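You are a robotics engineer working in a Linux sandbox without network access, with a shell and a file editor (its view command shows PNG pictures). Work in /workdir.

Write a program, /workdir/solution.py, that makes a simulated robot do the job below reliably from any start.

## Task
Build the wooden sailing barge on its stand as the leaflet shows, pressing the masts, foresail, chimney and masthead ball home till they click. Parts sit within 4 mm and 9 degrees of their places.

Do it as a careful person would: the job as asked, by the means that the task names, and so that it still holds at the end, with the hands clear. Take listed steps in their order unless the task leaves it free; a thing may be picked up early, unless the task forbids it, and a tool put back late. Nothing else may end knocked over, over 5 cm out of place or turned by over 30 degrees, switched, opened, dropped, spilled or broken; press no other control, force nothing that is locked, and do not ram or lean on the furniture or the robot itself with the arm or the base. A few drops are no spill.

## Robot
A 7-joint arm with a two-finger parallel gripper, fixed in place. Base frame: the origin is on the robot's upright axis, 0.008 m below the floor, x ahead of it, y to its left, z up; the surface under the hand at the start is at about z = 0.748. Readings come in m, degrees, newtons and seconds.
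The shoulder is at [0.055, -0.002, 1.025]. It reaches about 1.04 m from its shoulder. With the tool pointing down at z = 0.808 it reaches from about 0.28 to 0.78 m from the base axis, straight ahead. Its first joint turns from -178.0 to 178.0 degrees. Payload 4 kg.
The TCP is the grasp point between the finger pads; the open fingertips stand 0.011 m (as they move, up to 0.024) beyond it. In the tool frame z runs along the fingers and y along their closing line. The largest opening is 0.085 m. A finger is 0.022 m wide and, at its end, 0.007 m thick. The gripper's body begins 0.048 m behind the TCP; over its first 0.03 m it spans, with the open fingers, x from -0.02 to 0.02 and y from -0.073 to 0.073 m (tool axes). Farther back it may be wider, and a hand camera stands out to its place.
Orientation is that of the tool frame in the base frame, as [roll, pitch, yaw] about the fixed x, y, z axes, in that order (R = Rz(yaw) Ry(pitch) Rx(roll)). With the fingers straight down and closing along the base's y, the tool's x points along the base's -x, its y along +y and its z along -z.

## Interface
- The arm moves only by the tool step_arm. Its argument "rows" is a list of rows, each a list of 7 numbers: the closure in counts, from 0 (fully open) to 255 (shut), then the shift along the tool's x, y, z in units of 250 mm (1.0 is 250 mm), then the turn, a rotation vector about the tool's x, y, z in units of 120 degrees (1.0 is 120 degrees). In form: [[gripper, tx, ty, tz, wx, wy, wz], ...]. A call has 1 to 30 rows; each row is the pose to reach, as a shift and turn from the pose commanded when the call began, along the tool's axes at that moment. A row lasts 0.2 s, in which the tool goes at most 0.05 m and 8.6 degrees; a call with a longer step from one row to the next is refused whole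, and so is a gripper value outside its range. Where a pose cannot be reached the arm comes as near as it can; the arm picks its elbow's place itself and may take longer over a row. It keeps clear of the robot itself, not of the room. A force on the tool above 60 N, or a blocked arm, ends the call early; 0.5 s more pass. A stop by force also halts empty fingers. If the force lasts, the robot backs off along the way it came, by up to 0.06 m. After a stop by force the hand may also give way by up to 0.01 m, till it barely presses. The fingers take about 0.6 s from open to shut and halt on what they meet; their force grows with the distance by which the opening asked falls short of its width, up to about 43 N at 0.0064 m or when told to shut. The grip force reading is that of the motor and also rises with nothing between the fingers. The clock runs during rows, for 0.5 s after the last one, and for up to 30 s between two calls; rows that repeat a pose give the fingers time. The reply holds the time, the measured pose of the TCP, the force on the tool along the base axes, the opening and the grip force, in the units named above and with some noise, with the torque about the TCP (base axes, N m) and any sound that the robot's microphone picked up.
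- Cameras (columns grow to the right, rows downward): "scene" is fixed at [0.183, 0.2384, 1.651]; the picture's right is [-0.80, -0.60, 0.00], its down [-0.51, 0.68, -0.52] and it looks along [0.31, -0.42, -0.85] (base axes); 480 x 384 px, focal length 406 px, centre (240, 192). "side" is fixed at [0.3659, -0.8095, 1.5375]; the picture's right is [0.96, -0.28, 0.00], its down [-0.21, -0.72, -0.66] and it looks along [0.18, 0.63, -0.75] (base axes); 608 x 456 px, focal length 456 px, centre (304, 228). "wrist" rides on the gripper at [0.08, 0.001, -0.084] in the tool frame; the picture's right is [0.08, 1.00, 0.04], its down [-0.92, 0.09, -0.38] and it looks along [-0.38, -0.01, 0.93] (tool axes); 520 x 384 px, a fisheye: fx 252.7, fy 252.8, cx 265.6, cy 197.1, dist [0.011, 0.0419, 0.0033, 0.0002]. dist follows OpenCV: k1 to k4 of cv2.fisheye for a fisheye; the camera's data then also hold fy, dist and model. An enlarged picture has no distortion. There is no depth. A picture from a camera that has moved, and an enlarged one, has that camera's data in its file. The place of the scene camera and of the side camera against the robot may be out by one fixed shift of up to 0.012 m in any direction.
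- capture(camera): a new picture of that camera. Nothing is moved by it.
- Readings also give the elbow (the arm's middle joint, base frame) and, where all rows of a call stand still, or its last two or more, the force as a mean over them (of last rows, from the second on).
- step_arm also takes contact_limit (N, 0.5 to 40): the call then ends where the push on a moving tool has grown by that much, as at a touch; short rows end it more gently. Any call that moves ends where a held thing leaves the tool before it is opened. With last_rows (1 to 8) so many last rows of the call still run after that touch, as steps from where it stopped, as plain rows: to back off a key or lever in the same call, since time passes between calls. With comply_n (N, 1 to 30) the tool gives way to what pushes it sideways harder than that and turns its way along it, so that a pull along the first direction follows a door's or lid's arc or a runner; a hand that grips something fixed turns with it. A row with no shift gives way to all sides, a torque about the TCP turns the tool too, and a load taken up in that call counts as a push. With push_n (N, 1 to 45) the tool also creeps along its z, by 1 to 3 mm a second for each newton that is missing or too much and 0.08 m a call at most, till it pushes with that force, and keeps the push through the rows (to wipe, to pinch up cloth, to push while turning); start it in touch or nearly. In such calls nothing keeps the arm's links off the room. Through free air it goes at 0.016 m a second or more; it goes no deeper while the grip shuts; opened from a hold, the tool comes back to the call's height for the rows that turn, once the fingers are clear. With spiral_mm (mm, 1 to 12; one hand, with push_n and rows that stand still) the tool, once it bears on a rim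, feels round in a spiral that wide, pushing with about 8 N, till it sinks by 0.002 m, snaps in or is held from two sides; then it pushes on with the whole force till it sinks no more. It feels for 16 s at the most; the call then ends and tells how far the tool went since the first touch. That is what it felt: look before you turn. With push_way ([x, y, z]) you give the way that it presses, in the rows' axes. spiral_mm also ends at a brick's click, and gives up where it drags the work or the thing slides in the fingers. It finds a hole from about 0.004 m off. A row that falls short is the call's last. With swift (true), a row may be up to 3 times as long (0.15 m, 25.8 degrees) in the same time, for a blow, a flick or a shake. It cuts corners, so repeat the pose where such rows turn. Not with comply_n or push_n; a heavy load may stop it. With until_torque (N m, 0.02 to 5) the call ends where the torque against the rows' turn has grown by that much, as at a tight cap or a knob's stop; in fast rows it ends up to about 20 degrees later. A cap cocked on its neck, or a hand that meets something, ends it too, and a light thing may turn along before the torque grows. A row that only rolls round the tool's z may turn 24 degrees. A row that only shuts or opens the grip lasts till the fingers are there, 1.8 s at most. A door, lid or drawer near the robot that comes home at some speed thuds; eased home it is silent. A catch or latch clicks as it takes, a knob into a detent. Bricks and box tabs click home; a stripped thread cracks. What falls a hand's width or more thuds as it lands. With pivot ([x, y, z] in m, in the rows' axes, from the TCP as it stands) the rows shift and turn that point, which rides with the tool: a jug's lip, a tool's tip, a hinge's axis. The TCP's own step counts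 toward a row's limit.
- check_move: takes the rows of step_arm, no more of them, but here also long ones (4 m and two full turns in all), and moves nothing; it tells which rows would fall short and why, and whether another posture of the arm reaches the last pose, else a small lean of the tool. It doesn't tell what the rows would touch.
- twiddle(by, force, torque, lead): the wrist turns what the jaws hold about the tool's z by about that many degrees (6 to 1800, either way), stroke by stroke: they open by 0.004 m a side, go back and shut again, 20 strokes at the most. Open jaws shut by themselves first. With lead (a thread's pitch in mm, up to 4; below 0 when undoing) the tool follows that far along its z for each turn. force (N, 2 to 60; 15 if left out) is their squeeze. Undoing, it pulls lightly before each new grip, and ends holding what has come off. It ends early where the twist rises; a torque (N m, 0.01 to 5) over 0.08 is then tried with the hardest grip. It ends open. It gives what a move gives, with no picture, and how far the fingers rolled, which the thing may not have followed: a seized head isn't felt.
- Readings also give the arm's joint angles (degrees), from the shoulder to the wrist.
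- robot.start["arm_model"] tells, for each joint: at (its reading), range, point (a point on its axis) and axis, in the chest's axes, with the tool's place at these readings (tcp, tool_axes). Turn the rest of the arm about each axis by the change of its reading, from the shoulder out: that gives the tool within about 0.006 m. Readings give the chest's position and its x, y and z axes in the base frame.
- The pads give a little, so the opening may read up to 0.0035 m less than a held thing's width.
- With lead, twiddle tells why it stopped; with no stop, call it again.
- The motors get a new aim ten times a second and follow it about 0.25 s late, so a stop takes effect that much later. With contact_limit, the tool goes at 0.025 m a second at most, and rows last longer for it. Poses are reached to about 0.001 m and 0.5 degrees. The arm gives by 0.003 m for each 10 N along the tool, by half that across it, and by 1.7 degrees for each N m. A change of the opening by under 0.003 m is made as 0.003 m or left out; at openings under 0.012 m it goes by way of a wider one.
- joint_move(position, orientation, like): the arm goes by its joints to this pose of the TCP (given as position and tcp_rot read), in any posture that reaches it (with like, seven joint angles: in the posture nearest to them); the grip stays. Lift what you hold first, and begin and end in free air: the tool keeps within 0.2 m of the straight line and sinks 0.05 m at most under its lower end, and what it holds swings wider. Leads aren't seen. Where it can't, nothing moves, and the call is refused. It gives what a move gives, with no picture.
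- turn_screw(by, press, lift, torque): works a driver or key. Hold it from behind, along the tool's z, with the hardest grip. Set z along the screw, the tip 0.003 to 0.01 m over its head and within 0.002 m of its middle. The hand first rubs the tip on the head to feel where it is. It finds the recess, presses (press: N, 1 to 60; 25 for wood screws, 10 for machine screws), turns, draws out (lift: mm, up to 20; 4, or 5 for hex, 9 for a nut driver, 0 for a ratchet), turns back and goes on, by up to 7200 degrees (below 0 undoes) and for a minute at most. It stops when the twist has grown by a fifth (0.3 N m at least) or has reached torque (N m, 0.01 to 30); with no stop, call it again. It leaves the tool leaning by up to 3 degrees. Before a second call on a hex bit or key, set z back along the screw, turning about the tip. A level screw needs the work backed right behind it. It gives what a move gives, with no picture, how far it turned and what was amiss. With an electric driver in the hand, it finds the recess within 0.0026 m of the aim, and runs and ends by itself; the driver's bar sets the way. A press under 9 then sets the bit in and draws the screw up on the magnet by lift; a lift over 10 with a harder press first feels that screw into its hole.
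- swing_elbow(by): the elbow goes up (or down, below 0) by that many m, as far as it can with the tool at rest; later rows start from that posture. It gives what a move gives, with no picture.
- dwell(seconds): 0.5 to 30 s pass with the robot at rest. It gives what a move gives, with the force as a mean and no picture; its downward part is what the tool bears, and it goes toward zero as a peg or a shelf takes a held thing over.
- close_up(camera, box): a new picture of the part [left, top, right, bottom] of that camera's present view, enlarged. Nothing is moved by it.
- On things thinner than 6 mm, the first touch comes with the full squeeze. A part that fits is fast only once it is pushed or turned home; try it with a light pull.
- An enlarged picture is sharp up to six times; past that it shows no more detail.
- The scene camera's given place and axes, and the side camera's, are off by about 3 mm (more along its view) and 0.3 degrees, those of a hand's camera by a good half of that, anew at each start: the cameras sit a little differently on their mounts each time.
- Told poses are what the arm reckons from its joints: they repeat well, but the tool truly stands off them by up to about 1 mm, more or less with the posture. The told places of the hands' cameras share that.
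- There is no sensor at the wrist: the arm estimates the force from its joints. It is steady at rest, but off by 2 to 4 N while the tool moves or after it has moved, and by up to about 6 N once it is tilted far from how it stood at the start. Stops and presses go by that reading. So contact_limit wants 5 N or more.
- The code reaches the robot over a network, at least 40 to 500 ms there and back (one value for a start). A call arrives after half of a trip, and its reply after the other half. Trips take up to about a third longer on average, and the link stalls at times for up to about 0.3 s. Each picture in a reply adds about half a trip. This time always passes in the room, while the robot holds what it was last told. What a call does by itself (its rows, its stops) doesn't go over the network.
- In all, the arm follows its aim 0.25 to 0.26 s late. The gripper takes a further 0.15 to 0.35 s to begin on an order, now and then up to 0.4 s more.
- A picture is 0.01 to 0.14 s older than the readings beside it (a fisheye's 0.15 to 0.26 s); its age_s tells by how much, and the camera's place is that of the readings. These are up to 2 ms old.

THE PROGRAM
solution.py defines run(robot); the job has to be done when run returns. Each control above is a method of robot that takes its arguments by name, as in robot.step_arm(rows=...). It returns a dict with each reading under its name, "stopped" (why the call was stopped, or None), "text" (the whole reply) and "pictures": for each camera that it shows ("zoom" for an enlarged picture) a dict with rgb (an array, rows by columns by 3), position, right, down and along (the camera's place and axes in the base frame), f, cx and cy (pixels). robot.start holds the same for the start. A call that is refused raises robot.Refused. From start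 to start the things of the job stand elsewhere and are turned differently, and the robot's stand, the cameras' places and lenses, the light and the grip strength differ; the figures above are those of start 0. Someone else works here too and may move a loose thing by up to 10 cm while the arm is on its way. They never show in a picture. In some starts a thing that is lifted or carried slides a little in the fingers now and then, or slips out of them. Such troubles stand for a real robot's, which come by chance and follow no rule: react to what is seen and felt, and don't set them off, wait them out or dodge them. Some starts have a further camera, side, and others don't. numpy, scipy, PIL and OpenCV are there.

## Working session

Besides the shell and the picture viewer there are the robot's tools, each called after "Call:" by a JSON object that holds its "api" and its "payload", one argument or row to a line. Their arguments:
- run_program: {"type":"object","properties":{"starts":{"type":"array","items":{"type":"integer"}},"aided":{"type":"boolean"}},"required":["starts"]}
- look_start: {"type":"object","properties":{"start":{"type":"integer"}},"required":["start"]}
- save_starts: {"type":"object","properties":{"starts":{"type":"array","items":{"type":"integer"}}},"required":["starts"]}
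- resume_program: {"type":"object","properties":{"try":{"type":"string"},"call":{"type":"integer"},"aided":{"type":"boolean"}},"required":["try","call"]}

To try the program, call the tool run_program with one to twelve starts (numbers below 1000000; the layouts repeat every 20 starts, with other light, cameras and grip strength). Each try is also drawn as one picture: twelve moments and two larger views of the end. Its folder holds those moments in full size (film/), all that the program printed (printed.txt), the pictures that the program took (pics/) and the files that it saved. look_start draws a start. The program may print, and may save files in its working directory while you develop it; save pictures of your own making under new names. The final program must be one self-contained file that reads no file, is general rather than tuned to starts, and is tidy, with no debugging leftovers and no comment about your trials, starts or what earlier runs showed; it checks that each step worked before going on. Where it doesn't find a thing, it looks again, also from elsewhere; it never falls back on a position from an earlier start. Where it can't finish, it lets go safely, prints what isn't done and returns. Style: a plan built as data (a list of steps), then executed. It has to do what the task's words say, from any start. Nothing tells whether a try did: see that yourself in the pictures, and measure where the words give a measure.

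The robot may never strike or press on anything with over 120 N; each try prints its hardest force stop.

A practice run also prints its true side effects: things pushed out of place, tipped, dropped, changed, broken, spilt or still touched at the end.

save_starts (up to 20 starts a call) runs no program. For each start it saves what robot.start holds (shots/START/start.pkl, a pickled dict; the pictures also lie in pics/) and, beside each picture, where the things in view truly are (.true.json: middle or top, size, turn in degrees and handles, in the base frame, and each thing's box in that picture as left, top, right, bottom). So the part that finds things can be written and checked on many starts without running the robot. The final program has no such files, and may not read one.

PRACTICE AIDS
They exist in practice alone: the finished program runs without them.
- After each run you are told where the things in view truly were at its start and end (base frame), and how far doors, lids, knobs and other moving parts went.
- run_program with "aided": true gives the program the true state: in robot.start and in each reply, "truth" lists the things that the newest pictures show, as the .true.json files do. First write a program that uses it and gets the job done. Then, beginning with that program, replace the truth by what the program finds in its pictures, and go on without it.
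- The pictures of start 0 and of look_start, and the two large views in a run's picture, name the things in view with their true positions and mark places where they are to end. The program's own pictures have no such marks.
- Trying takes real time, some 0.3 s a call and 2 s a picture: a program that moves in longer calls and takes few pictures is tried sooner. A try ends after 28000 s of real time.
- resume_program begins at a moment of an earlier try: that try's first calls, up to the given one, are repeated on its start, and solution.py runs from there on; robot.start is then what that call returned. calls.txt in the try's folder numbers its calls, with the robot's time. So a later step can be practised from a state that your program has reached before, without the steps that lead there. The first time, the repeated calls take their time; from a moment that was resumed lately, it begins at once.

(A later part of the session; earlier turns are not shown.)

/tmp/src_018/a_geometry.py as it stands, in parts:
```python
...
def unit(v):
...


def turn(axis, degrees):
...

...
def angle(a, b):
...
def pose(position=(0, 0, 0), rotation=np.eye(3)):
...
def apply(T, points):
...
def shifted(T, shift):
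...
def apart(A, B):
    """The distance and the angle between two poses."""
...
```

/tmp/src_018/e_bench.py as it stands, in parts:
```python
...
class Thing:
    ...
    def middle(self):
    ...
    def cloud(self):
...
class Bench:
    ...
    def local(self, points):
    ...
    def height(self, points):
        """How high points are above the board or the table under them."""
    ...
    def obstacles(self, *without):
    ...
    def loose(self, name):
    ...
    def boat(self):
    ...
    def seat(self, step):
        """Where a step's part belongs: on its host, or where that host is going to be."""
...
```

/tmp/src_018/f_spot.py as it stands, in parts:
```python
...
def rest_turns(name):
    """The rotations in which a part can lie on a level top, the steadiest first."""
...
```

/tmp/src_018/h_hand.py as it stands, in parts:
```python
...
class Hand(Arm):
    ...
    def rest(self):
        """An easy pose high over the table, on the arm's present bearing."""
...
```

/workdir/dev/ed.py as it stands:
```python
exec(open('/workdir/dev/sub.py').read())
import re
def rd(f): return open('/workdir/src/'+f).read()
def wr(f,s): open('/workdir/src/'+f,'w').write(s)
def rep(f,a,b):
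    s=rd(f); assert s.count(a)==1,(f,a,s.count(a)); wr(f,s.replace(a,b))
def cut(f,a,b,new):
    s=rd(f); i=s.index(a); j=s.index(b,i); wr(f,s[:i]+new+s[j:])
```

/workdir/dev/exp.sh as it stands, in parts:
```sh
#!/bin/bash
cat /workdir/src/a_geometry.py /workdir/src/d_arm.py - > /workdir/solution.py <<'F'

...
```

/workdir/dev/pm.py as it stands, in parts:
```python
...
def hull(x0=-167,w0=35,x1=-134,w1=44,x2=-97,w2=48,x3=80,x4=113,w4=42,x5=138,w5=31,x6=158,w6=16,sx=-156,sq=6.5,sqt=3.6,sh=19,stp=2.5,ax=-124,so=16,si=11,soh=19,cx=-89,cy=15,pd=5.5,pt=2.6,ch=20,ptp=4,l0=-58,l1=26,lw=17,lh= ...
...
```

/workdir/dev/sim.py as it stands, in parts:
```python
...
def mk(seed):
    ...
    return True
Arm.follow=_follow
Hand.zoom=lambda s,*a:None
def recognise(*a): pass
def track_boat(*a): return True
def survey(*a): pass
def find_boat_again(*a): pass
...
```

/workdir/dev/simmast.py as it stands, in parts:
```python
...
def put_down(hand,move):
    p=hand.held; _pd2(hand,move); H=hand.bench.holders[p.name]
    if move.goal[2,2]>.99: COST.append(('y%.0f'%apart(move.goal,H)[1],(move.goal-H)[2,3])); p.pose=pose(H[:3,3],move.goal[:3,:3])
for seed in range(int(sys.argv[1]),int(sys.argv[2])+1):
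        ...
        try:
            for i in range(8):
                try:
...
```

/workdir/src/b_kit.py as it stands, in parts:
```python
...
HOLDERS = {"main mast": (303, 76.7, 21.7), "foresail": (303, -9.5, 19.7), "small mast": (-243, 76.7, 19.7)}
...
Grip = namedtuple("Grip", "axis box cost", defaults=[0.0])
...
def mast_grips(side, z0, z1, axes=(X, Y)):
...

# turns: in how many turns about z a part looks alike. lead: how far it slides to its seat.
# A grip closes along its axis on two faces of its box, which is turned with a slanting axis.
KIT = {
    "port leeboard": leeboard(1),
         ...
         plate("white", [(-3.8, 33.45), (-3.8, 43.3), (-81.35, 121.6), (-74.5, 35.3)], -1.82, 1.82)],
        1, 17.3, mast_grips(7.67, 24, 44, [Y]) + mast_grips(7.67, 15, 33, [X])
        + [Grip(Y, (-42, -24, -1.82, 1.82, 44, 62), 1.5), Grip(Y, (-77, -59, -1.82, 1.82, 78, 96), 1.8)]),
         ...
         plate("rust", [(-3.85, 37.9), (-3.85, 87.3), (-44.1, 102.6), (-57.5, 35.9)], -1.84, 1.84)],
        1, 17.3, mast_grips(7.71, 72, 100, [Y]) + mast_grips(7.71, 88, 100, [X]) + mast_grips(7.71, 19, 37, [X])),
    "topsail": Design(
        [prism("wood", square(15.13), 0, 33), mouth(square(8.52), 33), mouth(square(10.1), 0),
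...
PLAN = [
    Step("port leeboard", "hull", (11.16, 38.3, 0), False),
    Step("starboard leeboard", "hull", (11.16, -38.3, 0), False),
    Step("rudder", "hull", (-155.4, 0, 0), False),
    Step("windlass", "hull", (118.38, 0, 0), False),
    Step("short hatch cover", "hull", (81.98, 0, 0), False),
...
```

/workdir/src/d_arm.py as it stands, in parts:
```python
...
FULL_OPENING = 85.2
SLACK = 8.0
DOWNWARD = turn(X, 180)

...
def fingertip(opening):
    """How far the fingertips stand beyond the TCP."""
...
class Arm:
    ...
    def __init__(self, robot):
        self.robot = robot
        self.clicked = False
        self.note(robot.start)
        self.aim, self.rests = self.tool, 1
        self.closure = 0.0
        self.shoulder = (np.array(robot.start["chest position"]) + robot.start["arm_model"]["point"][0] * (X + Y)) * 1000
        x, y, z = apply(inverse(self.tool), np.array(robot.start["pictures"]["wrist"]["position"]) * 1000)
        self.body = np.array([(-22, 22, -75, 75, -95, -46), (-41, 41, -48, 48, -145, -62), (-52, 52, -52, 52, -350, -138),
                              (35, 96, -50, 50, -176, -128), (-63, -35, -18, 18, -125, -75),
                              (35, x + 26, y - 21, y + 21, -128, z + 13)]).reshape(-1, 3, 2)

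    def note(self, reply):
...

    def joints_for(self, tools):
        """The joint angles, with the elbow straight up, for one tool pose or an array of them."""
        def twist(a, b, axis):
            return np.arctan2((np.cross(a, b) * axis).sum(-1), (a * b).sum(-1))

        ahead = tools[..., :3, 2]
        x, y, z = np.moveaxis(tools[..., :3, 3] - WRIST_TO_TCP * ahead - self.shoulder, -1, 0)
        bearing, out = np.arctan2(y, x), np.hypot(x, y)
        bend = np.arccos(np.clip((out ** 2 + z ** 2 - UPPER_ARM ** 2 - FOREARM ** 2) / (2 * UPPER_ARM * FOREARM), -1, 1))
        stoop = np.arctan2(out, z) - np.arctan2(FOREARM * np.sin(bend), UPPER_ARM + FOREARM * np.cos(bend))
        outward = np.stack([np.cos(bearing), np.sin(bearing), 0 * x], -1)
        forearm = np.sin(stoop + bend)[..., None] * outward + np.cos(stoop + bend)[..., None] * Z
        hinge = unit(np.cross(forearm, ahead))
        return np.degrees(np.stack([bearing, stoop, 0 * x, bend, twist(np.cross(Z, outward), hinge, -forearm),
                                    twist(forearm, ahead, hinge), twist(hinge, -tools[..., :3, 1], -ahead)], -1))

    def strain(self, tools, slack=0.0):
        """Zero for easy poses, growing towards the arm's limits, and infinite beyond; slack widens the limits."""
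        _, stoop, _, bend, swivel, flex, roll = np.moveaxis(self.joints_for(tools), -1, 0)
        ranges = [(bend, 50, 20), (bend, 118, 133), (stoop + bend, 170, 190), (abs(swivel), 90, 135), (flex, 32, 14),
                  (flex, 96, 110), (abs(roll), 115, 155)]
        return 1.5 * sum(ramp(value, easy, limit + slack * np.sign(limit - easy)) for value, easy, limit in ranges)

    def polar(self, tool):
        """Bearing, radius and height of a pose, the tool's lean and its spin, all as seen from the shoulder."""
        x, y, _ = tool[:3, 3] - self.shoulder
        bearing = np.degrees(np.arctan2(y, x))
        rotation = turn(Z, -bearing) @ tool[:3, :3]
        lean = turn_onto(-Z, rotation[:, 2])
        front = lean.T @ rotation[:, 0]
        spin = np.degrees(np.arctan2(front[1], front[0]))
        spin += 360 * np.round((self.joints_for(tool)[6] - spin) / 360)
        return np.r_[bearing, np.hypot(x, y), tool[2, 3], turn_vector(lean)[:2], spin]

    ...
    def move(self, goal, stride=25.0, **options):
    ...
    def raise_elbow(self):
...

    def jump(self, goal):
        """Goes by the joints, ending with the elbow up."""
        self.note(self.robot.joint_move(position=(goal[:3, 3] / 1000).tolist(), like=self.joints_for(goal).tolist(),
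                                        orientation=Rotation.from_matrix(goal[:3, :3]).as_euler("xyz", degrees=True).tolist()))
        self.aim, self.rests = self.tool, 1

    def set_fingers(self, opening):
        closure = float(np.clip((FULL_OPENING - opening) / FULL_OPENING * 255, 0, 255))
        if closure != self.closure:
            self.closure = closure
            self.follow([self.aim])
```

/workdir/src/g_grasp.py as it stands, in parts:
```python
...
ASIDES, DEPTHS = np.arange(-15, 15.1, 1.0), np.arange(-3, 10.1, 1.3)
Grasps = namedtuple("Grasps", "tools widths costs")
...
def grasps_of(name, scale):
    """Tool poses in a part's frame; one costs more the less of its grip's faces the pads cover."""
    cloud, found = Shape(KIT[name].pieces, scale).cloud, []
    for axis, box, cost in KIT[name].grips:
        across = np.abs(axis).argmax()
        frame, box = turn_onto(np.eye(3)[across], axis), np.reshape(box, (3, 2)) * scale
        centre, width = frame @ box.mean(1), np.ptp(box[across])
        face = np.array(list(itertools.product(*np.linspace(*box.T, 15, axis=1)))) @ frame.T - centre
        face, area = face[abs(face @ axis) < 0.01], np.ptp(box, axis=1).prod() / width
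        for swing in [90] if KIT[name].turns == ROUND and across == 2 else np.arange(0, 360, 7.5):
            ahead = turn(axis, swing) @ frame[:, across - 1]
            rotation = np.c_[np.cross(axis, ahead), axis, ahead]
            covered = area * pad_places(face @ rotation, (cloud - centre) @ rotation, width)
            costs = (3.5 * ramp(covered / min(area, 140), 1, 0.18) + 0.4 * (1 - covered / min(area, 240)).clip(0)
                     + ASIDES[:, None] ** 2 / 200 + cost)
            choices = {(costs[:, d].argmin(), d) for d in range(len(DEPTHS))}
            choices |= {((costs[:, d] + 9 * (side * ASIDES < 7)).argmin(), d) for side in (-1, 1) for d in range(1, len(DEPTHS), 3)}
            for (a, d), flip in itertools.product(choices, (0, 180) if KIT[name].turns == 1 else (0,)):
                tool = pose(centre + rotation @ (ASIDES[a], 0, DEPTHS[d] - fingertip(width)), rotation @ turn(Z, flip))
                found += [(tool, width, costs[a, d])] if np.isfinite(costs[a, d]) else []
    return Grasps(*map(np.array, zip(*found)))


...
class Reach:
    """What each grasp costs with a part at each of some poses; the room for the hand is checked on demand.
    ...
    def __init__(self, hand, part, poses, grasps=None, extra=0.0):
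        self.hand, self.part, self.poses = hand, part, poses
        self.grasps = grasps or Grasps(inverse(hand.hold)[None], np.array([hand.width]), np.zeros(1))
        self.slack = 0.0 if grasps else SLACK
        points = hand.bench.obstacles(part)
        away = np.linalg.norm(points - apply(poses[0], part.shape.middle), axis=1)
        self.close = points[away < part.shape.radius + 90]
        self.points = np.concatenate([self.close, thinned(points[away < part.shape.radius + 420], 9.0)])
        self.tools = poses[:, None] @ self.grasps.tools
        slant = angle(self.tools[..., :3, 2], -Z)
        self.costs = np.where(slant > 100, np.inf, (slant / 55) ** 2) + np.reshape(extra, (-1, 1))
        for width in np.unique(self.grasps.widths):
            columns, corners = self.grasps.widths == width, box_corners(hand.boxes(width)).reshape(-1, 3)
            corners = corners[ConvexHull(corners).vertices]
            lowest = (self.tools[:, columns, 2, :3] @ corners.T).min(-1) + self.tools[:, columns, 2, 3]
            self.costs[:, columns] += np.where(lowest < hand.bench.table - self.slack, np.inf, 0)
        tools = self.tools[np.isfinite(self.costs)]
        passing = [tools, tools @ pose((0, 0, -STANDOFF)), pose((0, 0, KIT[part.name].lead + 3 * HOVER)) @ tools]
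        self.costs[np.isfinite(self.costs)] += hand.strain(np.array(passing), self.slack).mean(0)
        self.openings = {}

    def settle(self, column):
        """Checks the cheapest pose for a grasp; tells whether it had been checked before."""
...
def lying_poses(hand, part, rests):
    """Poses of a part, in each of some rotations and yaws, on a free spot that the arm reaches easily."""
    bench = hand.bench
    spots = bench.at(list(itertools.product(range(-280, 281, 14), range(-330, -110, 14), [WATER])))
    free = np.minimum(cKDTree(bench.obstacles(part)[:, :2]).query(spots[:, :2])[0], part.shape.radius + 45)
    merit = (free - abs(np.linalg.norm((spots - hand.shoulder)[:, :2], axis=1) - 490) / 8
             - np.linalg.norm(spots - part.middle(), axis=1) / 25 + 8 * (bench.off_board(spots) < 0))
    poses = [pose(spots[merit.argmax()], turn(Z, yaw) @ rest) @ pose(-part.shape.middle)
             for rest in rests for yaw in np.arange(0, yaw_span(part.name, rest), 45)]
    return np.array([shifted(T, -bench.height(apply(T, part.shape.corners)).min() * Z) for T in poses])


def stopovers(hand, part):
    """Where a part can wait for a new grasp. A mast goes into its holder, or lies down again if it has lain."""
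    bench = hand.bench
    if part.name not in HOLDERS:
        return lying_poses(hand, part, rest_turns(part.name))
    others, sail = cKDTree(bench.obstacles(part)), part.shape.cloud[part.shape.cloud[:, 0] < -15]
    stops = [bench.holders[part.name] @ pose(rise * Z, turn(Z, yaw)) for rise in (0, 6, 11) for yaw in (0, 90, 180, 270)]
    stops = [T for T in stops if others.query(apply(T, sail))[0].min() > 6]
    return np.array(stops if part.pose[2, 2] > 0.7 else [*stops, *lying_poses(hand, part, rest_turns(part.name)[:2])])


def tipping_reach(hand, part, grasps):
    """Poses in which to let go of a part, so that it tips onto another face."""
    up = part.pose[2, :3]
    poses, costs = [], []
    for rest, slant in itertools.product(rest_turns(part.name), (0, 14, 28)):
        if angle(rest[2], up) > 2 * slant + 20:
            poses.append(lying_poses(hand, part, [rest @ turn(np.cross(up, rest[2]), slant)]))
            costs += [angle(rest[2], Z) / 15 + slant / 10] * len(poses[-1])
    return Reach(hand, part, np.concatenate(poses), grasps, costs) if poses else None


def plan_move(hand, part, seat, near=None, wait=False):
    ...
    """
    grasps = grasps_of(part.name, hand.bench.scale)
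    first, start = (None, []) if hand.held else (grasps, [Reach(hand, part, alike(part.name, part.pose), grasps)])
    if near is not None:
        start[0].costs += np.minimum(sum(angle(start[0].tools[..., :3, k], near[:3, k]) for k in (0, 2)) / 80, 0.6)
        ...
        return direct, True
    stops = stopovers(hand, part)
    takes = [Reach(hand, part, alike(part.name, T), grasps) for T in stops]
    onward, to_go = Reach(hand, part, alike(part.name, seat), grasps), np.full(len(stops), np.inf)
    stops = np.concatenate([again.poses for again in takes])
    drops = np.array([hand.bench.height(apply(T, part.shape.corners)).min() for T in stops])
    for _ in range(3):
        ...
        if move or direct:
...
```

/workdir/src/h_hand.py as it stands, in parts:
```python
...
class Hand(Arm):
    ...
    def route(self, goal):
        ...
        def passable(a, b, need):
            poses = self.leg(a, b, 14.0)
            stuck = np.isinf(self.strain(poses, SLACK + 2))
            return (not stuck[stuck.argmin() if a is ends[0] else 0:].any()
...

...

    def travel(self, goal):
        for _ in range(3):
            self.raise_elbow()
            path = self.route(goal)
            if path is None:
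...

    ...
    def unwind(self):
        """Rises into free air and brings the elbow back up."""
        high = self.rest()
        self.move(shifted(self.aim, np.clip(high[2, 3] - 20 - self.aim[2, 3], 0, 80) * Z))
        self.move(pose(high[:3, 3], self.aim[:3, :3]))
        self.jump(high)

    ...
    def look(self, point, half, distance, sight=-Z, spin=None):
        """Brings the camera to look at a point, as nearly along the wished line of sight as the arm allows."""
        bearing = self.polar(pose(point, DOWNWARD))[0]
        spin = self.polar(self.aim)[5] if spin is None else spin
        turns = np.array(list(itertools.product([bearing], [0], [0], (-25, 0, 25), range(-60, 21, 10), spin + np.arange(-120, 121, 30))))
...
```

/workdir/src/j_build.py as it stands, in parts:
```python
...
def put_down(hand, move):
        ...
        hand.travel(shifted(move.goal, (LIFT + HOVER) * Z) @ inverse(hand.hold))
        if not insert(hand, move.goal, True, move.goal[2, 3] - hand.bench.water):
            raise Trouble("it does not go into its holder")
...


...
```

View /workdir/pics/a.png

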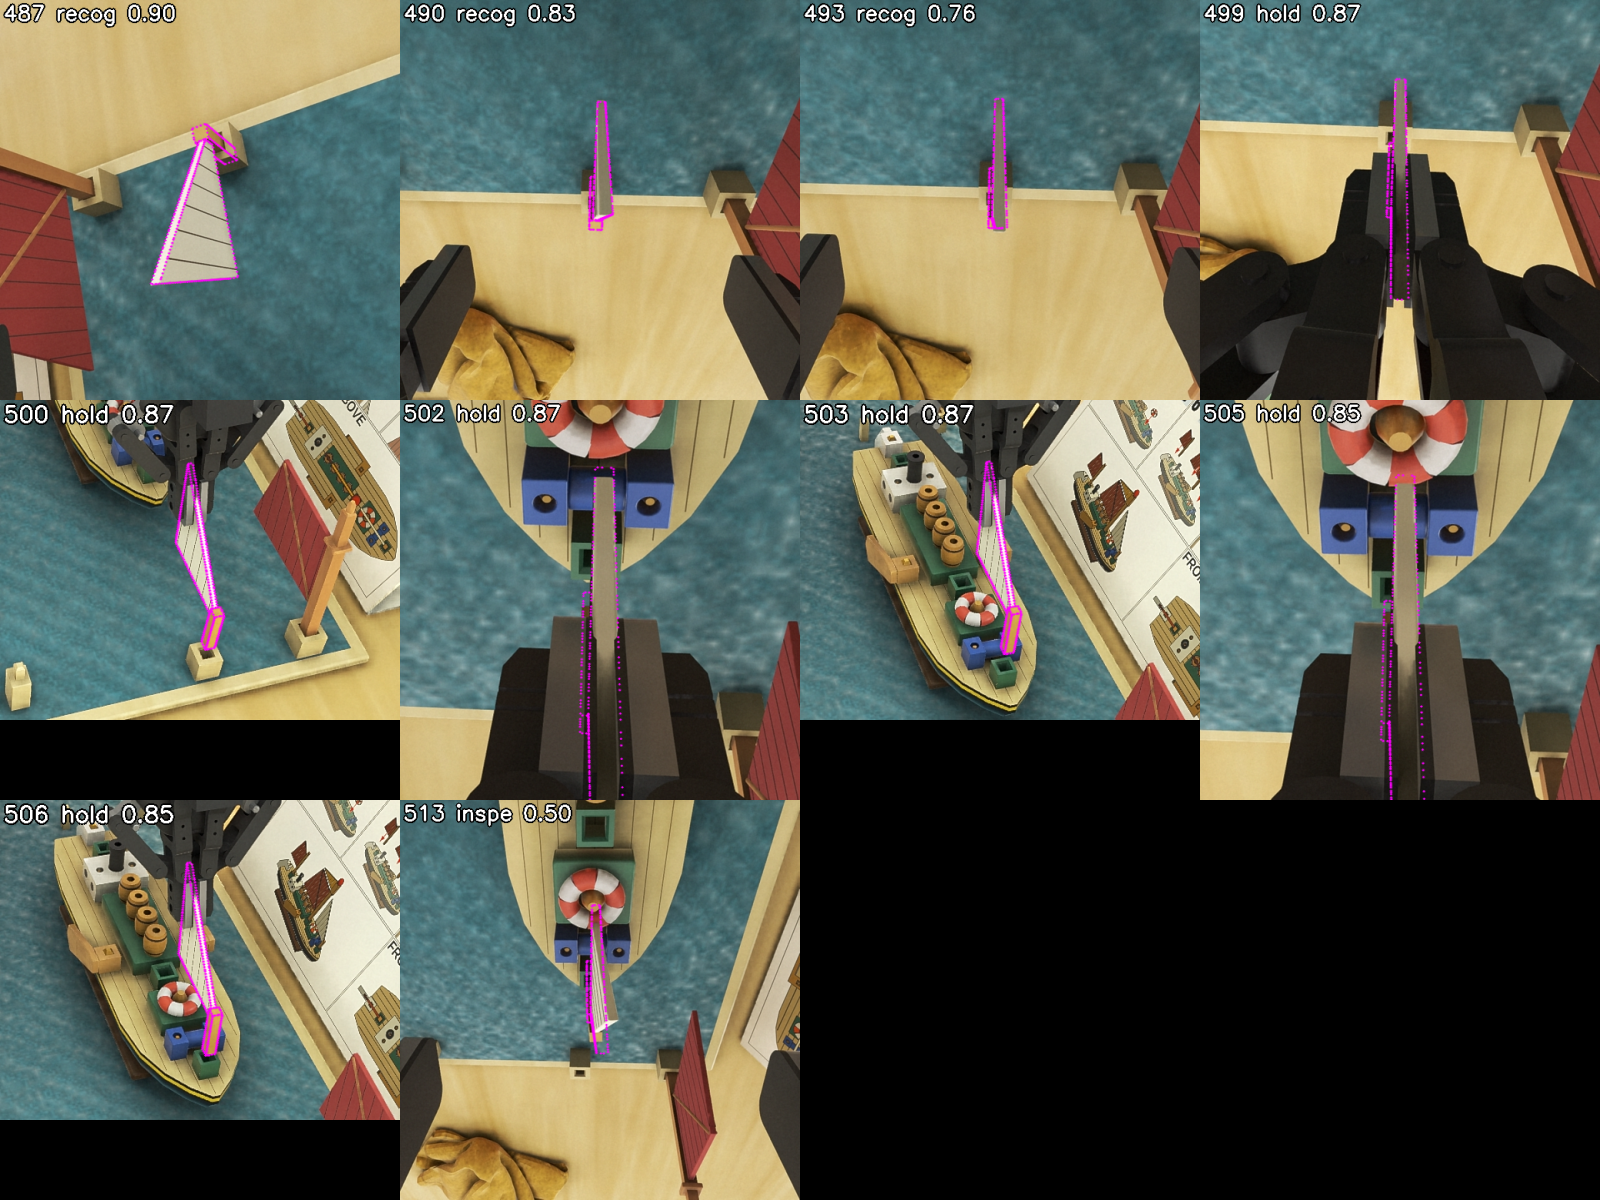

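```bash
cd /workdir && cat > /tmp/e2.py <<'E'
exec(open('/workdir/dev/ed.py').read())
rep('g_grasp.py','''            for (a, d), flip in itertools''','''            for up in [rest[2] for rest in rest_turns(name) if abs(rest[2] @ axis) < 0.2 < -rest[2] @ ahead]:
                x, y, z = up @ rotation
                over_top = ASIDES[:, None] * x + DEPTHS * z - 11 * abs(x) - (width / 2 + 8) * abs(y) - ((cloud - centre) @ up).min()
                choices |= {divmod((costs + 99 * (over_top < room)).argmin(), len(DEPTHS)) for room in (1.5, 2.2)}
            for (a, d), flip in itertools''')
E
python3 /tmp/e2.py; cat > /tmp/dm.py <<'E'
import sys
src=open('/workdir/dev/sim.py').read().split("if __name__")[0]; exec(src)
for k in (13,15,14):
    h=mk(2); b=h.bench
    for s in PLAN[:k]:
        p=b.loose(s.part)[0]; p.pose=b.seat(s); p.seated=True
    step=PLAN[k]; p=b.loose(step.part)[0]; R=rest_turns(p.name); print(p.name,[r[2].round(2) for r in R])
    L=lying_poses(h,p,R[:2]); p.pose=L[0]; G=grasps_of(p.name,b.scale); print(len(G.costs),'spot',b.local(p.middle()).round(), h.polar(p.pose)[:2].round())
    def feas(T):
        r=Reach(h,p,T[None],G)
        for c in np.flatnonzero(np.isfinite(r.costs[0])):
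            if np.isfinite(r.costs[0,c]): r.settle(c)
        return r.costs[0]
    def desc(c):
        out={}
        for i in np.flatnonzero(np.isfinite(c)):
            key=(int(round(angle(G.tools[i][:3,2],-Z))),int(apply(G.tools[i],(0,0,fingertip(7)))[2]>60)); out[key]=min(out.get(key,99),round(float(c[i]+G.costs[i]),1))
        return ' '.join('%d%s:%s'%(a,'ft'[t],v) for (a,t),v in sorted(out.items()) if a<=90)
    anyl=np.zeros(len(G.costs),bool)
    for T in L[:8]: c=feas(T); anyl|=np.isfinite(c); print(' lie',desc(c))
    G=Grasps(*[x[anyl] for x in G])
    for T in list(stopovers(h,p)[:-16])+[b.seat(step)]: print(' stop',np.round(apart(T,b.holders[p.name])),desc(feas(T)))
E
timeout 200 python3 /tmp/dm.py; grep -h "^recognise \(foresail\|main\|small\)" runs/018_*/log.txt | awk '{print $2, $0}' | sed -e 's/.*recognise //' -e 's/ axis.*//' -e 's/score//' -e 's/moved//' -e 's/ mast//' | sort | cut -c1-45 | paste - - - | head -30
```

```text
foresail [array([ 0.03, -1.  ,  0.  ]), array([0.03, 1.  , 0.  ]), array([-0.67,  0.  , -0.74]), array([0.45, 0.  , 0.89]), array([1.  , 0.  , 0.08])]
6064 spot [ 252. -330.  -55.] [-47. 432.]
 lie 82f:4.1 90f:2.7
 lie 82f:5.1 90f:2.7
 lie 82f:4.7 90f:2.8
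 lie 75f:5.5 82f:4.4 90f:3.4
 lie 75f:5.0 82f:4.0 90f:4.2
 lie 75f:5.0 82f:3.7 90f:3.9
 lie 75f:5.0 82f:3.7 90f:3.1
 lie 75f:5.0 82f:3.7 90f:2.8
 stop [0. 0.] 
 stop [ 0. 90.] 
 stop [  0. 180.] 
 stop [6. 0.] 
 stop [ 6. 90.] 
 stop [  6. 180.] 
 stop [11.  0.] 
 stop [11. 90.] 
 stop [ 11. 180.] 
 stop [166.   0.] 
small mast [array([0.04, 1.  , 0.  ]), array([ 0.04, -1.  ,  0.  ]), array([-1.,  0.,  0.]), array([-0.05,  0.  , -1.  ]), array([0.56, 0.  , 0.83]), array([ 0.98,  0.  , -0.2 ])]
3320 spot [-280. -316.  -55.] [ 49. 427.]
 lie 83f:4.7 90f:2.8 90t:5.6
 lie 75f:4.7 83f:4.1 90f:2.9 90t:5.0
 lie 75f:4.7 83f:3.9 90f:3.1 90t:4.8
 lie 75f:4.7 83f:3.9 90f:3.3 90t:4.8
 lie 75f:4.7 83f:3.9 90f:3.3 90t:4.8
 lie 75f:4.8 83f:4.1 90f:3.0 90t:5.0
 lie 75f:6.4 83f:4.6 90f:2.8 90t:5.8
 lie 90f:2.8 90t:6.3
 stop [0. 0.] 
 stop [ 0. 90.] 
 stop [  0. 180.] 
 stop [ 0. 90.] 
 stop [6. 0.] 
 stop [ 6. 90.] 
 stop [  6. 180.] 
 stop [ 6. 90.] 
 stop [11.  0.] 
 stop [11. 90.] 
 stop [ 11. 180.] 
 stop [11. 90.] 
 stop [149.   0.] 
main mast [array([ 0.04, -1.  ,  0.02]), array([0.04, 1.  , 0.02]), array([-1.  ,  0.  ,  0.02]), array([0.39, 0.  , 0.92]), array([ 0.97,  0.  , -0.26]), array([ 0.46,  0.  , -0.89])]
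5146 spot [ 238. -330.  -53.] [-47. 448.]
 lie 60f:5.4 68f:4.8 75f:4.3 82f:2.1 90f:1.4 90t:1.1
 lie 82f:2.4 90f:1.4 90t:3.9
 lie 82f:2.7 90f:1.4
 lie 45t:3.6 52f:4.8 52t:3.2 60f:4.6 60t:2.8 68f:4.2 68t:2.1 75f:3.6 75t:1.7 82f:3.1 82t:1.4 90f:2.5 90t:1.7
 lie 45t:3.6 52f:4.4 52t:3.2 60f:3.9 60t:2.8 68f:3.3 68t:2.0 75f:2.8 75t:1.4 82f:2.9 82t:0.7 90t:0.7
 lie 45t:3.9 52f:4.4 52t:3.2 60f:3.9 60t:2.8 68f:3.3 68t:2.0 75f:2.5 75t:1.4 82f:2.3 82t:0.7 90t:0.6
 lie 60f:3.9 68f:3.3 68t:2.0 75f:2.5 75t:1.4 82f:1.9 82t:0.7 90f:2.3 90t:0.6
 lie 52f:4.4 52t:3.2 60f:3.9 60t:2.8 68f:3.3 68t:2.0 75f:2.6 75t:1.4 82f:1.9 82t:0.8 90f:1.5 90t:0.6
 stop [0. 0.] 45t:2.8 52t:2.8 60t:3.1 68t:3.2 75t:3.5 82t:3.8 90t:4.7
 stop [ 0. 90.] 
 stop [  0. 180.] 
 stop [ 0. 90.] 45t:2.7 52t:2.8 60t:2.7 68t:2.4 75t:2.4 82t:2.5 90t:3.1
 stop [6. 0.] 45t:2.8 52f:5.3 52t:2.8 60t:3.7 68t:3.2 75t:3.5 82t:3.8 90t:4.4
 stop [ 6. 90.] 
 stop [  6. 180.] 
 stop [ 6. 90.] 45t:2.7 52f:4.0 52t:2.8 60f:4.0 60t:2.7 68t:2.4 75t:2.4 82t:2.5 90t:3.1
 stop [11.  0.] 45t:2.8 52f:5.0 52t:2.8 60t:3.0 68t:3.2 75t:3.4 82t:3.8 90t:4.3
 stop [11. 90.] 
 stop [ 11. 180.] 
 stop [11. 90.] 45t:2.7 52f:3.7 52t:2.8 60f:3.9 60t:2.7 68t:2.4 75t:2.4 82t:2.5 90t:3.1
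 stop [270.   0.] 
foresail 1  0.19  [-22.35   6.08   0.09]	foresail 1  0.68  [ 1.88 -9.51  0.1 ]	foresail 1  0.74  [-0.3   0.42  0.  ]
foresail 1  0.77  [ 2.71 -8.05  0.33]	foresail 1  0.78  [-0.24  1.9  -0.56]	foresail 1  0.78  [-0.3   1.05 -0.6 ]
foresail 1  0.84  [-0.43  0.47 -0.06]	foresail 1  0.84  [-0.85  0.98 -0.05]	foresail 1  0.86  [-0.73  1.4  -0.91]
foresail 1  0.89  [ 0.06  1.75 -0.72]	foresail 1  0.90  [ 0.53  1.37 -0.95]	foresail 1  0.90  [-0.6   1.8  -0.71]
foresail 1  0.90  [-1.25  0.93 -1.04]	foresail 1  0.91  [ 0.17  2.48 -0.88]	foresail 1  0.91  [-0.09  1.81 -0.75]
foresail 1  0.91  [-0.51  1.68 -0.78]	foresail 1  0.92  [ 0.37  1.04 -0.85]	foresail 1  0.92  [-0.27  1.51 -0.88]
foresail 2  0.76  [ 0.1  -0.14 -0.54]	foresail 2  0.77  [ 0.43 -0.37 -0.96]	foresail 2  0.79  [ 0.49 -0.23 -0.79]
foresail 2  0.81  [-0.34  0.23  0.62]	foresail 2  0.83  [ 0.28 -0.11 -0.46]	foresail 2  0.83  [ 1.   -0.62 -2.19]
foresail 2  0.85  [ 0.51 -0.3  -1.07]	foresail 2  0.85  [-0.05  0.05 -0.07]	foresail 2  0.86  [ 0.09 -0.   -0.4 ]
foresail 2  0.86  [ 0.41 -0.05 -1.22]	foresail 2  0.86  [-0.14  0.08  0.2 ]	foresail 2  0.87  [ 0.29 -0.12 -0.58]
foresail 2  0.89  [ 0.   -0.01 -0.02]	foresail 2  0.89  [ 0.07 -0.05 -0.45]	main 1  0.71  [ 0.79  2.68 -1.52]
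main 1  0.74  [ 0.18  2.76 -1.23]	main 1  0.75  [ 0.1   2.5  -1.28]	main 1  0.76  [ 0.45  2.2  -0.75]
main 1  0.78  [ 0.04  2.37 -0.91]	main 1  0.80  [ 0.28  2.69 -1.28]	main 1  0.80  [ 0.62  2.86 -0.65]
main 1  0.83  [-0.18  2.44 -1.31]	main 1  0.89  [ 0.98  2.77 -1.12]	main 2  0.62  [ 0.46 -0.16  0.08]
main 2  0.69  [-0.43  0.07  0.83]	main 2  0.70  [-0.45  0.21  0.78]	main 2  0.70  [-1.02  0.04  1.39]
main 2  0.72  [-0.62 -0.04  0.92]	main 2  0.73  [-0.15  0.1   0.36]	main 2  0.73  [-0.22  0.06  0.51]
main 2  0.75  [-0.37  0.26  0.55]	main 2  0.78  [-0.17  0.42  0.49]	small 1  0.68  [ 0.35 -1.64  1.36]
small 1  0.71  [ 0.38  0.23 -1.08]	small 1  0.79  [-0.39  0.58 -0.59]	small 1  0.80  [ 0.51  0.28 -0.83]
small 1  0.80  [ 0.58  0.16 -0.62]	small 1  0.84  [ 0.73  0.99 -0.28]	small 1  0.88  [ 2.15  3.07 -0.25]
small 1  0.89  [ 0.26 -0.24 -0.01]	small 1  0.89  [ 0.56  0.5  -1.1 ]	small 1  0.89  [ 0.61  0.68 -1.26]
small 1  0.90  [-0.72  0.55 -1.39]	small 1  0.91  [-0.    0.06 -0.69]	small 1  0.91  [-0.85  0.17 -1.14]
small 1  0.92  [ 0.32 -0.26 -1.19]	small 1  0.92  [ 0.66  0.34 -1.11]	small 2  0.73  [-0.11  0.04  0.3 ]
small 2  0.76  [-0.22 -0.17  0.34]	small 2  0.77  [-0.49 -0.07  1.13]	small 2  0.78  [-0.3  -0.11  0.95]
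small 2  0.80  [-0.07 -0.05  0.45]	small 2  0.84  [-0.58 -0.03  1.15]	small 2  0.87  [-0.26  0.11  0.57]
small 2  0.88  [-0.4  -0.1   0.76]	small 2  0.90  [-0.23 -0.05  0.49]	
```

```bash
cd /workdir && cat > /tmp/e2.py <<'E'
exec(open('/workdir/dev/ed.py').read())
rep('b_kit.py','''

# turns: in how many''','''

def corner_grips(z):
    """A thin mast that has fallen over can be pinched with the fingertips' corners."""
    return [Grip(X, (-3.85, 3.85, *span, z - 3, z + 3), 3.0) for span in ((0.3, 3.85), (-3.85, -0.3))]


# turns: in how many''')
rep('b_kit.py','mast_grips(7.67, 15, 33, [X])','mast_grips(7.67, 15, 33, [X]) + corner_grips(24)')
rep('b_kit.py','mast_grips(7.71, 19, 37, [X])),','mast_grips(7.71, 19, 37, [X])\n        + corner_grips(28) + corner_grips(97)),')
rep('g_grasp.py','''            for (a, d), flip in itertools''','''            for (a, d), flip in itertools''')
E
python3 /tmp/e2.py; sed -i 's/for k in (13,15,14)/for k in (13,15)/' /tmp/dm.py; time timeout 200 python3 /tmp/dm.py
```

```text
foresail [array([ 0.03, -1.  ,  0.  ]), array([0.03, 1.  , 0.  ]), array([-0.67,  0.  , -0.74]), array([0.45, 0.  , 0.89]), array([1.  , 0.  , 0.08])]
7944 spot [ 252. -330.  -55.] [-47. 432.]
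 lie 68f:6.7 82f:4.1 90f:2.7
 lie 82f:5.1 90f:2.7
 lie 82f:4.7 90f:2.8
 lie 45f:7.9 52f:6.2 60f:5.8 68f:5.5 75f:5.1 82f:4.4 90f:3.4
 lie 45f:7.9 52f:6.2 60f:5.7 68f:5.2 75f:4.6 82f:4.0 90f:4.2
 lie 45f:7.9 52f:6.2 60f:5.7 68f:5.2 75f:4.6 82f:3.7 90f:3.9
 lie 45f:7.9 52f:6.2 60f:5.7 68f:5.2 75f:4.6 82f:3.7 90f:3.1
 lie 45f:7.9 52f:6.2 60f:5.7 68f:5.2 75f:4.6 82f:3.7 90f:2.8
 stop [0. 0.] 
 stop [ 0. 90.] 
 stop [  0. 180.] 
 stop [6. 0.] 
 stop [ 6. 90.] 
 stop [  6. 180.] 
 stop [11.  0.] 45f:8.0
 stop [11. 90.] 
 stop [ 11. 180.] 
 stop [166.   0.] 
small mast [array([0.04, 1.  , 0.  ]), array([ 0.04, -1.  ,  0.  ]), array([-1.,  0.,  0.]), array([-0.05,  0.  , -1.  ]), array([0.56, 0.  , 0.83]), array([ 0.98,  0.  , -0.2 ])]
6440 spot [-280. -316.  -55.] [ 49. 427.]
 lie 68f:7.5 83f:4.7 90f:2.8 90t:5.3
 lie 52f:6.4 52t:6.3 60f:5.8 60t:6.5 68f:5.3 68t:6.2 75f:4.7 83f:4.1 83t:6.9 90f:2.9 90t:4.7
 lie 52f:6.4 52t:6.3 60f:5.8 60t:6.5 68f:5.3 68t:6.2 75f:4.7 83f:3.9 83t:6.9 90f:3.1 90t:4.6
 lie 45f:7.7 45t:8.0 52f:6.4 52t:6.3 60f:5.8 60t:6.5 68f:5.3 68t:6.2 75f:4.7 83f:3.9 83t:6.9 90f:3.3 90t:4.6
 lie 45f:7.7 45t:7.6 52f:6.4 52t:6.3 60f:5.8 60t:6.5 68f:5.3 68t:6.2 75f:4.7 83f:3.9 83t:6.9 90f:3.3 90t:4.6
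 lie 45f:7.7 45t:7.6 52f:6.4 52t:6.3 60f:5.8 60t:6.5 68f:5.3 68t:6.2 75f:4.8 83f:4.1 83t:6.9 90f:3.0 90t:4.7
 lie 75f:6.4 83f:4.6 90f:2.8 90t:5.5
 lie 90f:2.8 90t:6.0
 stop [0. 0.] 
 stop [ 0. 90.] 
 stop [  0. 180.] 45t:6.5 52t:6.2
 stop [ 0. 90.] 45t:5.7 52t:5.3 60t:6.7 68t:7.0 83t:8.8
 stop [6. 0.] 
 stop [ 6. 90.] 
 stop [  6. 180.] 45t:6.4 52t:6.2
 stop [ 6. 90.] 45t:5.7 52t:5.3 60t:6.7 68t:7.0 83t:8.8
 stop [11.  0.] 
 stop [11. 90.] 
 stop [ 11. 180.] 45t:6.4 52t:6.1
 stop [11. 90.] 45t:5.7 52t:5.3 60t:6.7 68t:7.0 83t:8.8
 stop [149.   0.] 
real	0m3.867s
user	0m3.607s
sys	0m0.105s
```

```bash
cd /workdir && sed -i 's/axis=1) - 490) \/ 8/axis=1) - (600 if part.name in HOLDERS else 490)) \/ 8/' src/g_grasp.py && timeout 200 python3 /tmp/dm.py | cut -c1-60 | grep -v "] $";  (timeout 100 python3 dev/simmast.py 0 3 > /tmp/m1.txt 2>&1 &  timeout 100 python3 dev/simmast.py 8 11 > /tmp/m2.txt 2>&1; wait); cat /tmp/m1.txt /tmp/m2.txt | sed "s/('DRAG', 99.0)/D/g" | cut -c1-200
```

```text
foresail [array([ 0.03, -1.  ,  0.  ]), array([0.03, 1.  , 0
7944 spot [ 252. -330.  -55.] [-47. 432.]
 lie 68f:6.7 82f:4.1 90f:2.7
 lie 82f:5.1 90f:2.7
 lie 82f:4.7 90f:2.8
 lie 45f:7.9 52f:6.2 60f:5.8 68f:5.5 75f:5.1 82f:4.4 90f:3.4
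 lie 45f:7.9 52f:6.2 60f:5.7 68f:5.2 75f:4.6 82f:4.0 90f:4.2
 lie 45f:7.9 52f:6.2 60f:5.7 68f:5.2 75f:4.6 82f:3.7 90f:3.9
 lie 45f:7.9 52f:6.2 60f:5.7 68f:5.2 75f:4.6 82f:3.7 90f:3.1
 lie 45f:7.9 52f:6.2 60f:5.7 68f:5.2 75f:4.6 82f:3.7 90f:2.8
 stop [11.  0.] 45f:8.0
small mast [array([0.04, 1.  , 0.  ]), array([ 0.04, -1.  , 
6440 spot [-280. -316.  -55.] [ 49. 427.]
 lie 68f:7.5 83f:4.7 90f:2.8 90t:5.3
 lie 52f:6.4 52t:6.3 60f:5.8 60t:6.5 68f:5.3 68t:6.2 75f:4.7
 lie 52f:6.4 52t:6.3 60f:5.8 60t:6.5 68f:5.3 68t:6.2 75f:4.7
 lie 45f:7.7 45t:8.0 52f:6.4 52t:6.3 60f:5.8 60t:6.5 68f:5.3
 lie 45f:7.7 45t:7.6 52f:6.4 52t:6.3 60f:5.8 60t:6.5 68f:5.3
 lie 45f:7.7 45t:7.6 52f:6.4 52t:6.3 60f:5.8 60t:6.5 68f:5.3
 lie 75f:6.4 83f:4.6 90f:2.8 90t:5.5
 lie 90f:2.8 90t:6.0
 stop [  0. 180.] 45t:6.5 52t:6.2
 stop [ 0. 90.] 45t:5.7 52t:5.3 60t:6.7 68t:7.0 83t:8.8
 stop [  6. 180.] 45t:6.4 52t:6.2
 stop [ 6. 90.] 45t:5.7 52t:5.3 60t:6.7 68t:7.0 83t:8.8
 stop [ 11. 180.] 45t:6.4 52t:6.1
 stop [11. 90.] 45t:5.7 52t:5.3 60t:6.7 68t:7.0 83t:8.8
0 foresail [291. -80.] ok 15s [D, D, ('fore', 21.1), ('fore', 14.6)]
0 main mast [219. -74.] ok 5s [('main', 9.3), ('main', 4.2)]
0 small mast [-337.  -36.] ok 6s [('smal', 17.5), ('smal', 12.3), ('y90', 6.0), ('smal', 0.1)]
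1 foresail [220.   6.] loop 35s [D, D, D, D, D, D, D, D]
1 main mast [ 190. -118.] ok 3s [('main', 8.9), ('main', 6.0)]
1 small mast [-288.   72.] loop 15s [D, D, D, D, D, D, D, D]
8 foresail [212. -95.] loop 51s [('fore', 25.0), ('y180', 11.0), ('fore', 19.9), ('y180', 11.0), ('fore', 19.9), ('y180', 11.0), ('fore', 19.9), ('y180', 11.0), ('fore', 19.9), ('y180', 11.0), ('fore'
8 main mast [348. -93.] ok 2s [('main', 7.8), ('y0', 0.0), ('main', 1.7)]
8 small mast [-186. -105.] loop 15s [D, D, D, D, D, D, D, D]
```

```bash
cd /workdir && cat > /tmp/e2.py <<'E'
exec(open('/workdir/dev/ed.py').read())
rep('g_grasp.py','(600 if part.name in HOLDERS else 490)','490')
# arm
rep('d_arm.py','SLACK = 8.0\n','SLACK, COCKING_COST = 8.0, 4.0\n')
rep('d_arm.py','        self.clicked = False\n','        self.clicked, self.cocked = False, False\n')
rep('d_arm.py','''    def joints_for(self, tools):
        """The joint angles, with the elbow straight up, for one tool pose or an array of them."""''','''    def joints_for(self, tools, cocked):
        """The joint angles for one or more tool poses, with the elbow up and the wrist drooping or cocked back."""''')
rep('d_arm.py','hinge = unit(np.cross(forearm, ahead))','hinge = unit(np.cross(forearm, ahead)) * (-1 if cocked else 1)')
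rep('d_arm.py','def strain(self, tools, slack=0.0):','def strain(self, tools, slack=0.0, cocked=False):')
cut('d_arm.py','        _, stoop, _, bend, swivel, flex, roll = np.moveaxis','        return 1.5 * sum','''        _, stoop, _, bend, *wrist = np.moveaxis(self.joints_for(tools, cocked), -1, 0)
        swivel, flex, roll = np.abs(wrist)
        ranges = [(bend, 50, 20), (bend, 118, 133 + 3 * cocked), (stoop + bend, 170, 190 + 8 * cocked), (swivel, 90, 135),
                  (flex, 32, 14), (flex, 96, 110), (roll, 115, 155)]
''')
rep('d_arm.py','(self.joints_for(tool)[6] - spin)','(self.joints_for(tool, self.cocked)[6] - spin)')
cut('d_arm.py','    def jump(','    def set_fingers','''    def jump(self, goal, cocked=False):
        """Goes by the joints, ending with the elbow up."""
        self.note(self.robot.joint_move(position=(goal[:3, 3] / 1000).tolist(), like=self.joints_for(goal, cocked).tolist(),
                                        orientation=Rotation.from_matrix(goal[:3, :3]).as_euler("xyz", degrees=True).tolist()))
        self.aim, self.rests, self.cocked = self.tool, 1, cocked

''')
rep('h_hand.py','self.strain(poses, SLACK + 2))','self.strain(poses, SLACK + 2, self.cocked))')
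rep('h_hand.py','''    def travel(self, goal):
        for _ in range(3):
            self.raise_elbow()
''','''    def cock_wrist(self, goal, cocked):
        """A hand that lies level, pointing outwards, needs the wrist cocked back; that is changed high over the boat."""
        if cocked and not self.cocked:
            self.travel(self.rest())
            self.jump(shifted(goal, (self.bench.table + 450 - goal[2, 3]) * Z), True)
        elif self.cocked and not cocked:
            self.move(shifted(self.aim, (self.bench.table + 450 - self.aim[2, 3]) * Z))
            self.jump(self.rest())

    def travel(self, goal):
        drooping, cocked = (self.strain(goal, SLACK, way) for way in (False, True))
        for _ in range(3):
            if apart(goal, self.aim)[1] > 15:
                self.cock_wrist(goal, bool(cocked + COCKING_COST < drooping))
            self.raise_elbow()
''')
rep('h_hand.py','''        high = self.rest()
''','''        high = self.rest()
        self.cock_wrist(high, False)
''')
rep('h_hand.py','''        bearing = self.polar(pose(point, DOWNWARD))[0]
''','''        self.cock_wrist(self.aim, False)
        bearing = self.polar(pose(point, DOWNWARD))[0]
''')
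rep('g_grasp.py','''        self.costs[np.isfinite(self.costs)] += hand.strain(np.array(passing), self.slack).mean(0)
''','''        wrists = (False, True) if part.name in HOLDERS and part.pose[2, 2] < 0.7 < poses[0, 2, 2] or hand.cocked else (False,)
        self.costs[np.isfinite(self.costs)] += np.min([hand.strain(np.array(passing), self.slack, cocked).mean(0)
                                                       + COCKING_COST * cocked for cocked in wrists], 0)
''')
cut('g_grasp.py','def stopovers','def tipping_reach','''def shortfall(bench, name, T):
    """How far an upright mast stands above the bottom of its holder or socket."""
    return min(abs(T[2, 3] - floor) for floor in (bench.water, bench.hull.pose[2, 3])) if name in HOLDERS and T[2, 2] > 0.7 else 0.0


def stopovers(hand, part, seats=()):
    """Where a part can wait for a new grasp: a mast part way in its holder or, if it has fallen, also in its socket."""
    if part.name not in HOLDERS:
        return lying_poses(hand, part, rest_turns(part.name))
    fallen = part.pose[2, 2] < 0.7
    others, sail = cKDTree(hand.bench.obstacles(part)), part.shape.cloud[part.shape.cloud[:, 0] < -15]
    stops = [T @ pose(rise * Z, turn(Z, yaw)) for T in (hand.bench.holders[part.name], *seats[:int(fallen)])
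             for rise in ((0, 6, 10) if fallen or hand.held else (0,)) for yaw in (0, 90, 180, 270)]
    stops = [T for T in stops if others.query(apply(T, sail))[0].min() > 6]
    return np.array([*stops, *lying_poses(hand, part, rest_turns(part.name)[:2])] if fallen else stops)


''')
rep('g_grasp.py','    stops = stopovers(hand, part)\n','    stops = stopovers(hand, part, [seat])\n')
rep('g_grasp.py','np.array([hand.bench.height(apply(T, part.shape.corners)).min() for T in stops])','np.array([shortfall(hand.bench, part.name, T) for T in stops])')
rep('j_build.py','move.goal[2, 3] - hand.bench.water):','shortfall(hand.bench, hand.held.name, move.goal)):')
s=open('/workdir/dev/sim.py').read()
s=s.replace("Arm.follow=_follow","Arm.follow=_follow\ndef _jump(s,goal,cocked=False):\n    s.aim=s.tool=goal; s.cocked=cocked\n    if cocked: COST.append(('COCK',s.strain(goal,8,True)))\nArm.jump=_jump")
open('/workdir/dev/sim.py','w').write(s)
s=open('/workdir/dev/simmast.py').read()
s=s.replace("COST.append(('y%.0f'%apart(move.goal,H)[1],(move.goal-H)[2,3])); p.pose=pose(H[:3,3],move.goal[:3,:3])","r=shortfall(hand.bench,p.name,move.goal); COST.append((('h' if apart(move.goal,H)[0]<20 else 's')+'%.0f'%apart(move.goal,H)[1],r)); p.pose=shifted(move.goal,-r*Z)").replace("range(8)","range(6)")
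open('/workdir/dev/simmast.py','w').write(s)
E
python3 /tmp/e2.py; sed -i 's/stopovers(h,p)\[:-16\]/stopovers(h,p,[b.seat(step)])[:-16]/' /tmp/dm.py; timeout 200 python3 /tmp/dm.py | cut -c1-110 | grep -v "] $" | grep -v " lie";  (timeout 100 python3 dev/simmast.py 0 3 > /tmp/m1.txt 2>&1 &  timeout 100 python3 dev/simmast.py 8 11 > /tmp/m2.txt 2>&1; wait); cat /tmp/m1.txt /tmp/m2.txt | sed "s/('DRAG', 99.0)/D/g" | cut -c1-200
```

```text
foresail [array([ 0.03, -1.  ,  0.  ]), array([0.03, 1.  , 0.  ]), array([-0.67,  0.  , -0.74]), array([0.45, 
7944 spot [ 252. -330.  -55.] [-47. 432.]
 stop [10.  0.] 45f:8.8
 stop [168.   0.] 45f:12.0 52f:12.0
 stop [169.   0.] 45f:11.3 52f:10.8
 stop [169.  90.] 45f:6.8
small mast [array([0.04, 1.  , 0.  ]), array([ 0.04, -1.  ,  0.  ]), array([-1.,  0.,  0.]), array([-0.05,  0.
6440 spot [-280. -316.  -55.] [ 49. 427.]
 stop [  0. 180.] 45t:6.5 52t:6.2 83t:12.8
 stop [ 0. 90.] 45t:5.7 52t:5.3 60t:6.7 68t:7.0 83t:8.8
 stop [  6. 180.] 45t:6.4 52t:6.2 83t:12.7
 stop [ 6. 90.] 45t:5.7 52t:5.3 60t:6.7 68t:7.0 83t:8.8
 stop [ 10. 180.] 45t:6.4 52t:6.2 83t:12.7
 stop [10. 90.] 45t:5.7 52t:5.3 60t:6.7 68t:7.0 83t:8.8
 stop [149.  90.] 45f:8.7 45t:6.2
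 stop [152.  90.] 45f:7.0 45t:6.3 52f:6.0
 stop [153.  90.] 45f:7.0 45t:6.3 52f:6.0
0 foresail [291. -80.] ok 27s [D, D, ('fore', 16.8), ('COCK', 0.0), ('s0', 10.0), ('fore', 1.4)]
0 main mast [219. -74.] ok 7s [('main', 9.3), ('main', 4.2)]
0 small mast [-337.  -36.] ok 3s [('smal', 5.1), ('s90', 0.0), ('smal', 0.1)]
1 foresail [220.   6.] loop 55s [D, D, D, D, D, D]
1 main mast [ 190. -118.] ok 3s [('main', 7.4), ('COCK', 0.0)]
8 foresail [212. -95.] ok 10s [('fore', 14.8), ('s90', 10.0), ('fore', 2.9)]
8 main mast [348. -93.] ok 3s [('main', 7.1), ('COCK', 0.1)]
8 small mast [-186. -105.] loop 19s [D, D, D, D, D, D]
9 foresail [ 332. -114.] ok 8s [('fore', 12.4), ('COCK', 0.0), ('s180', 10.0), ('fore', 1.2)]
9 main mast [201. -76.] ok 4s [('main', 7.1), ('s90', 0.0), ('main', 0.9)]
9 small mast [-158.   88.] loop 32s [D, D, D, D, D, D]
10 foresail [340. -72.] ok 5s [('fore', 9.1), ('s90', 10.0), ('fore', 0.4)]
10 main mast [201. -55.] there is no clear way for the arm 3s [('main', 6.1)]
10 small mast [-321.   18.] ok 8s [('smal', 16.0), ('smal', 10.3), ('s90', 0.0), ('smal', 0.1)]
```

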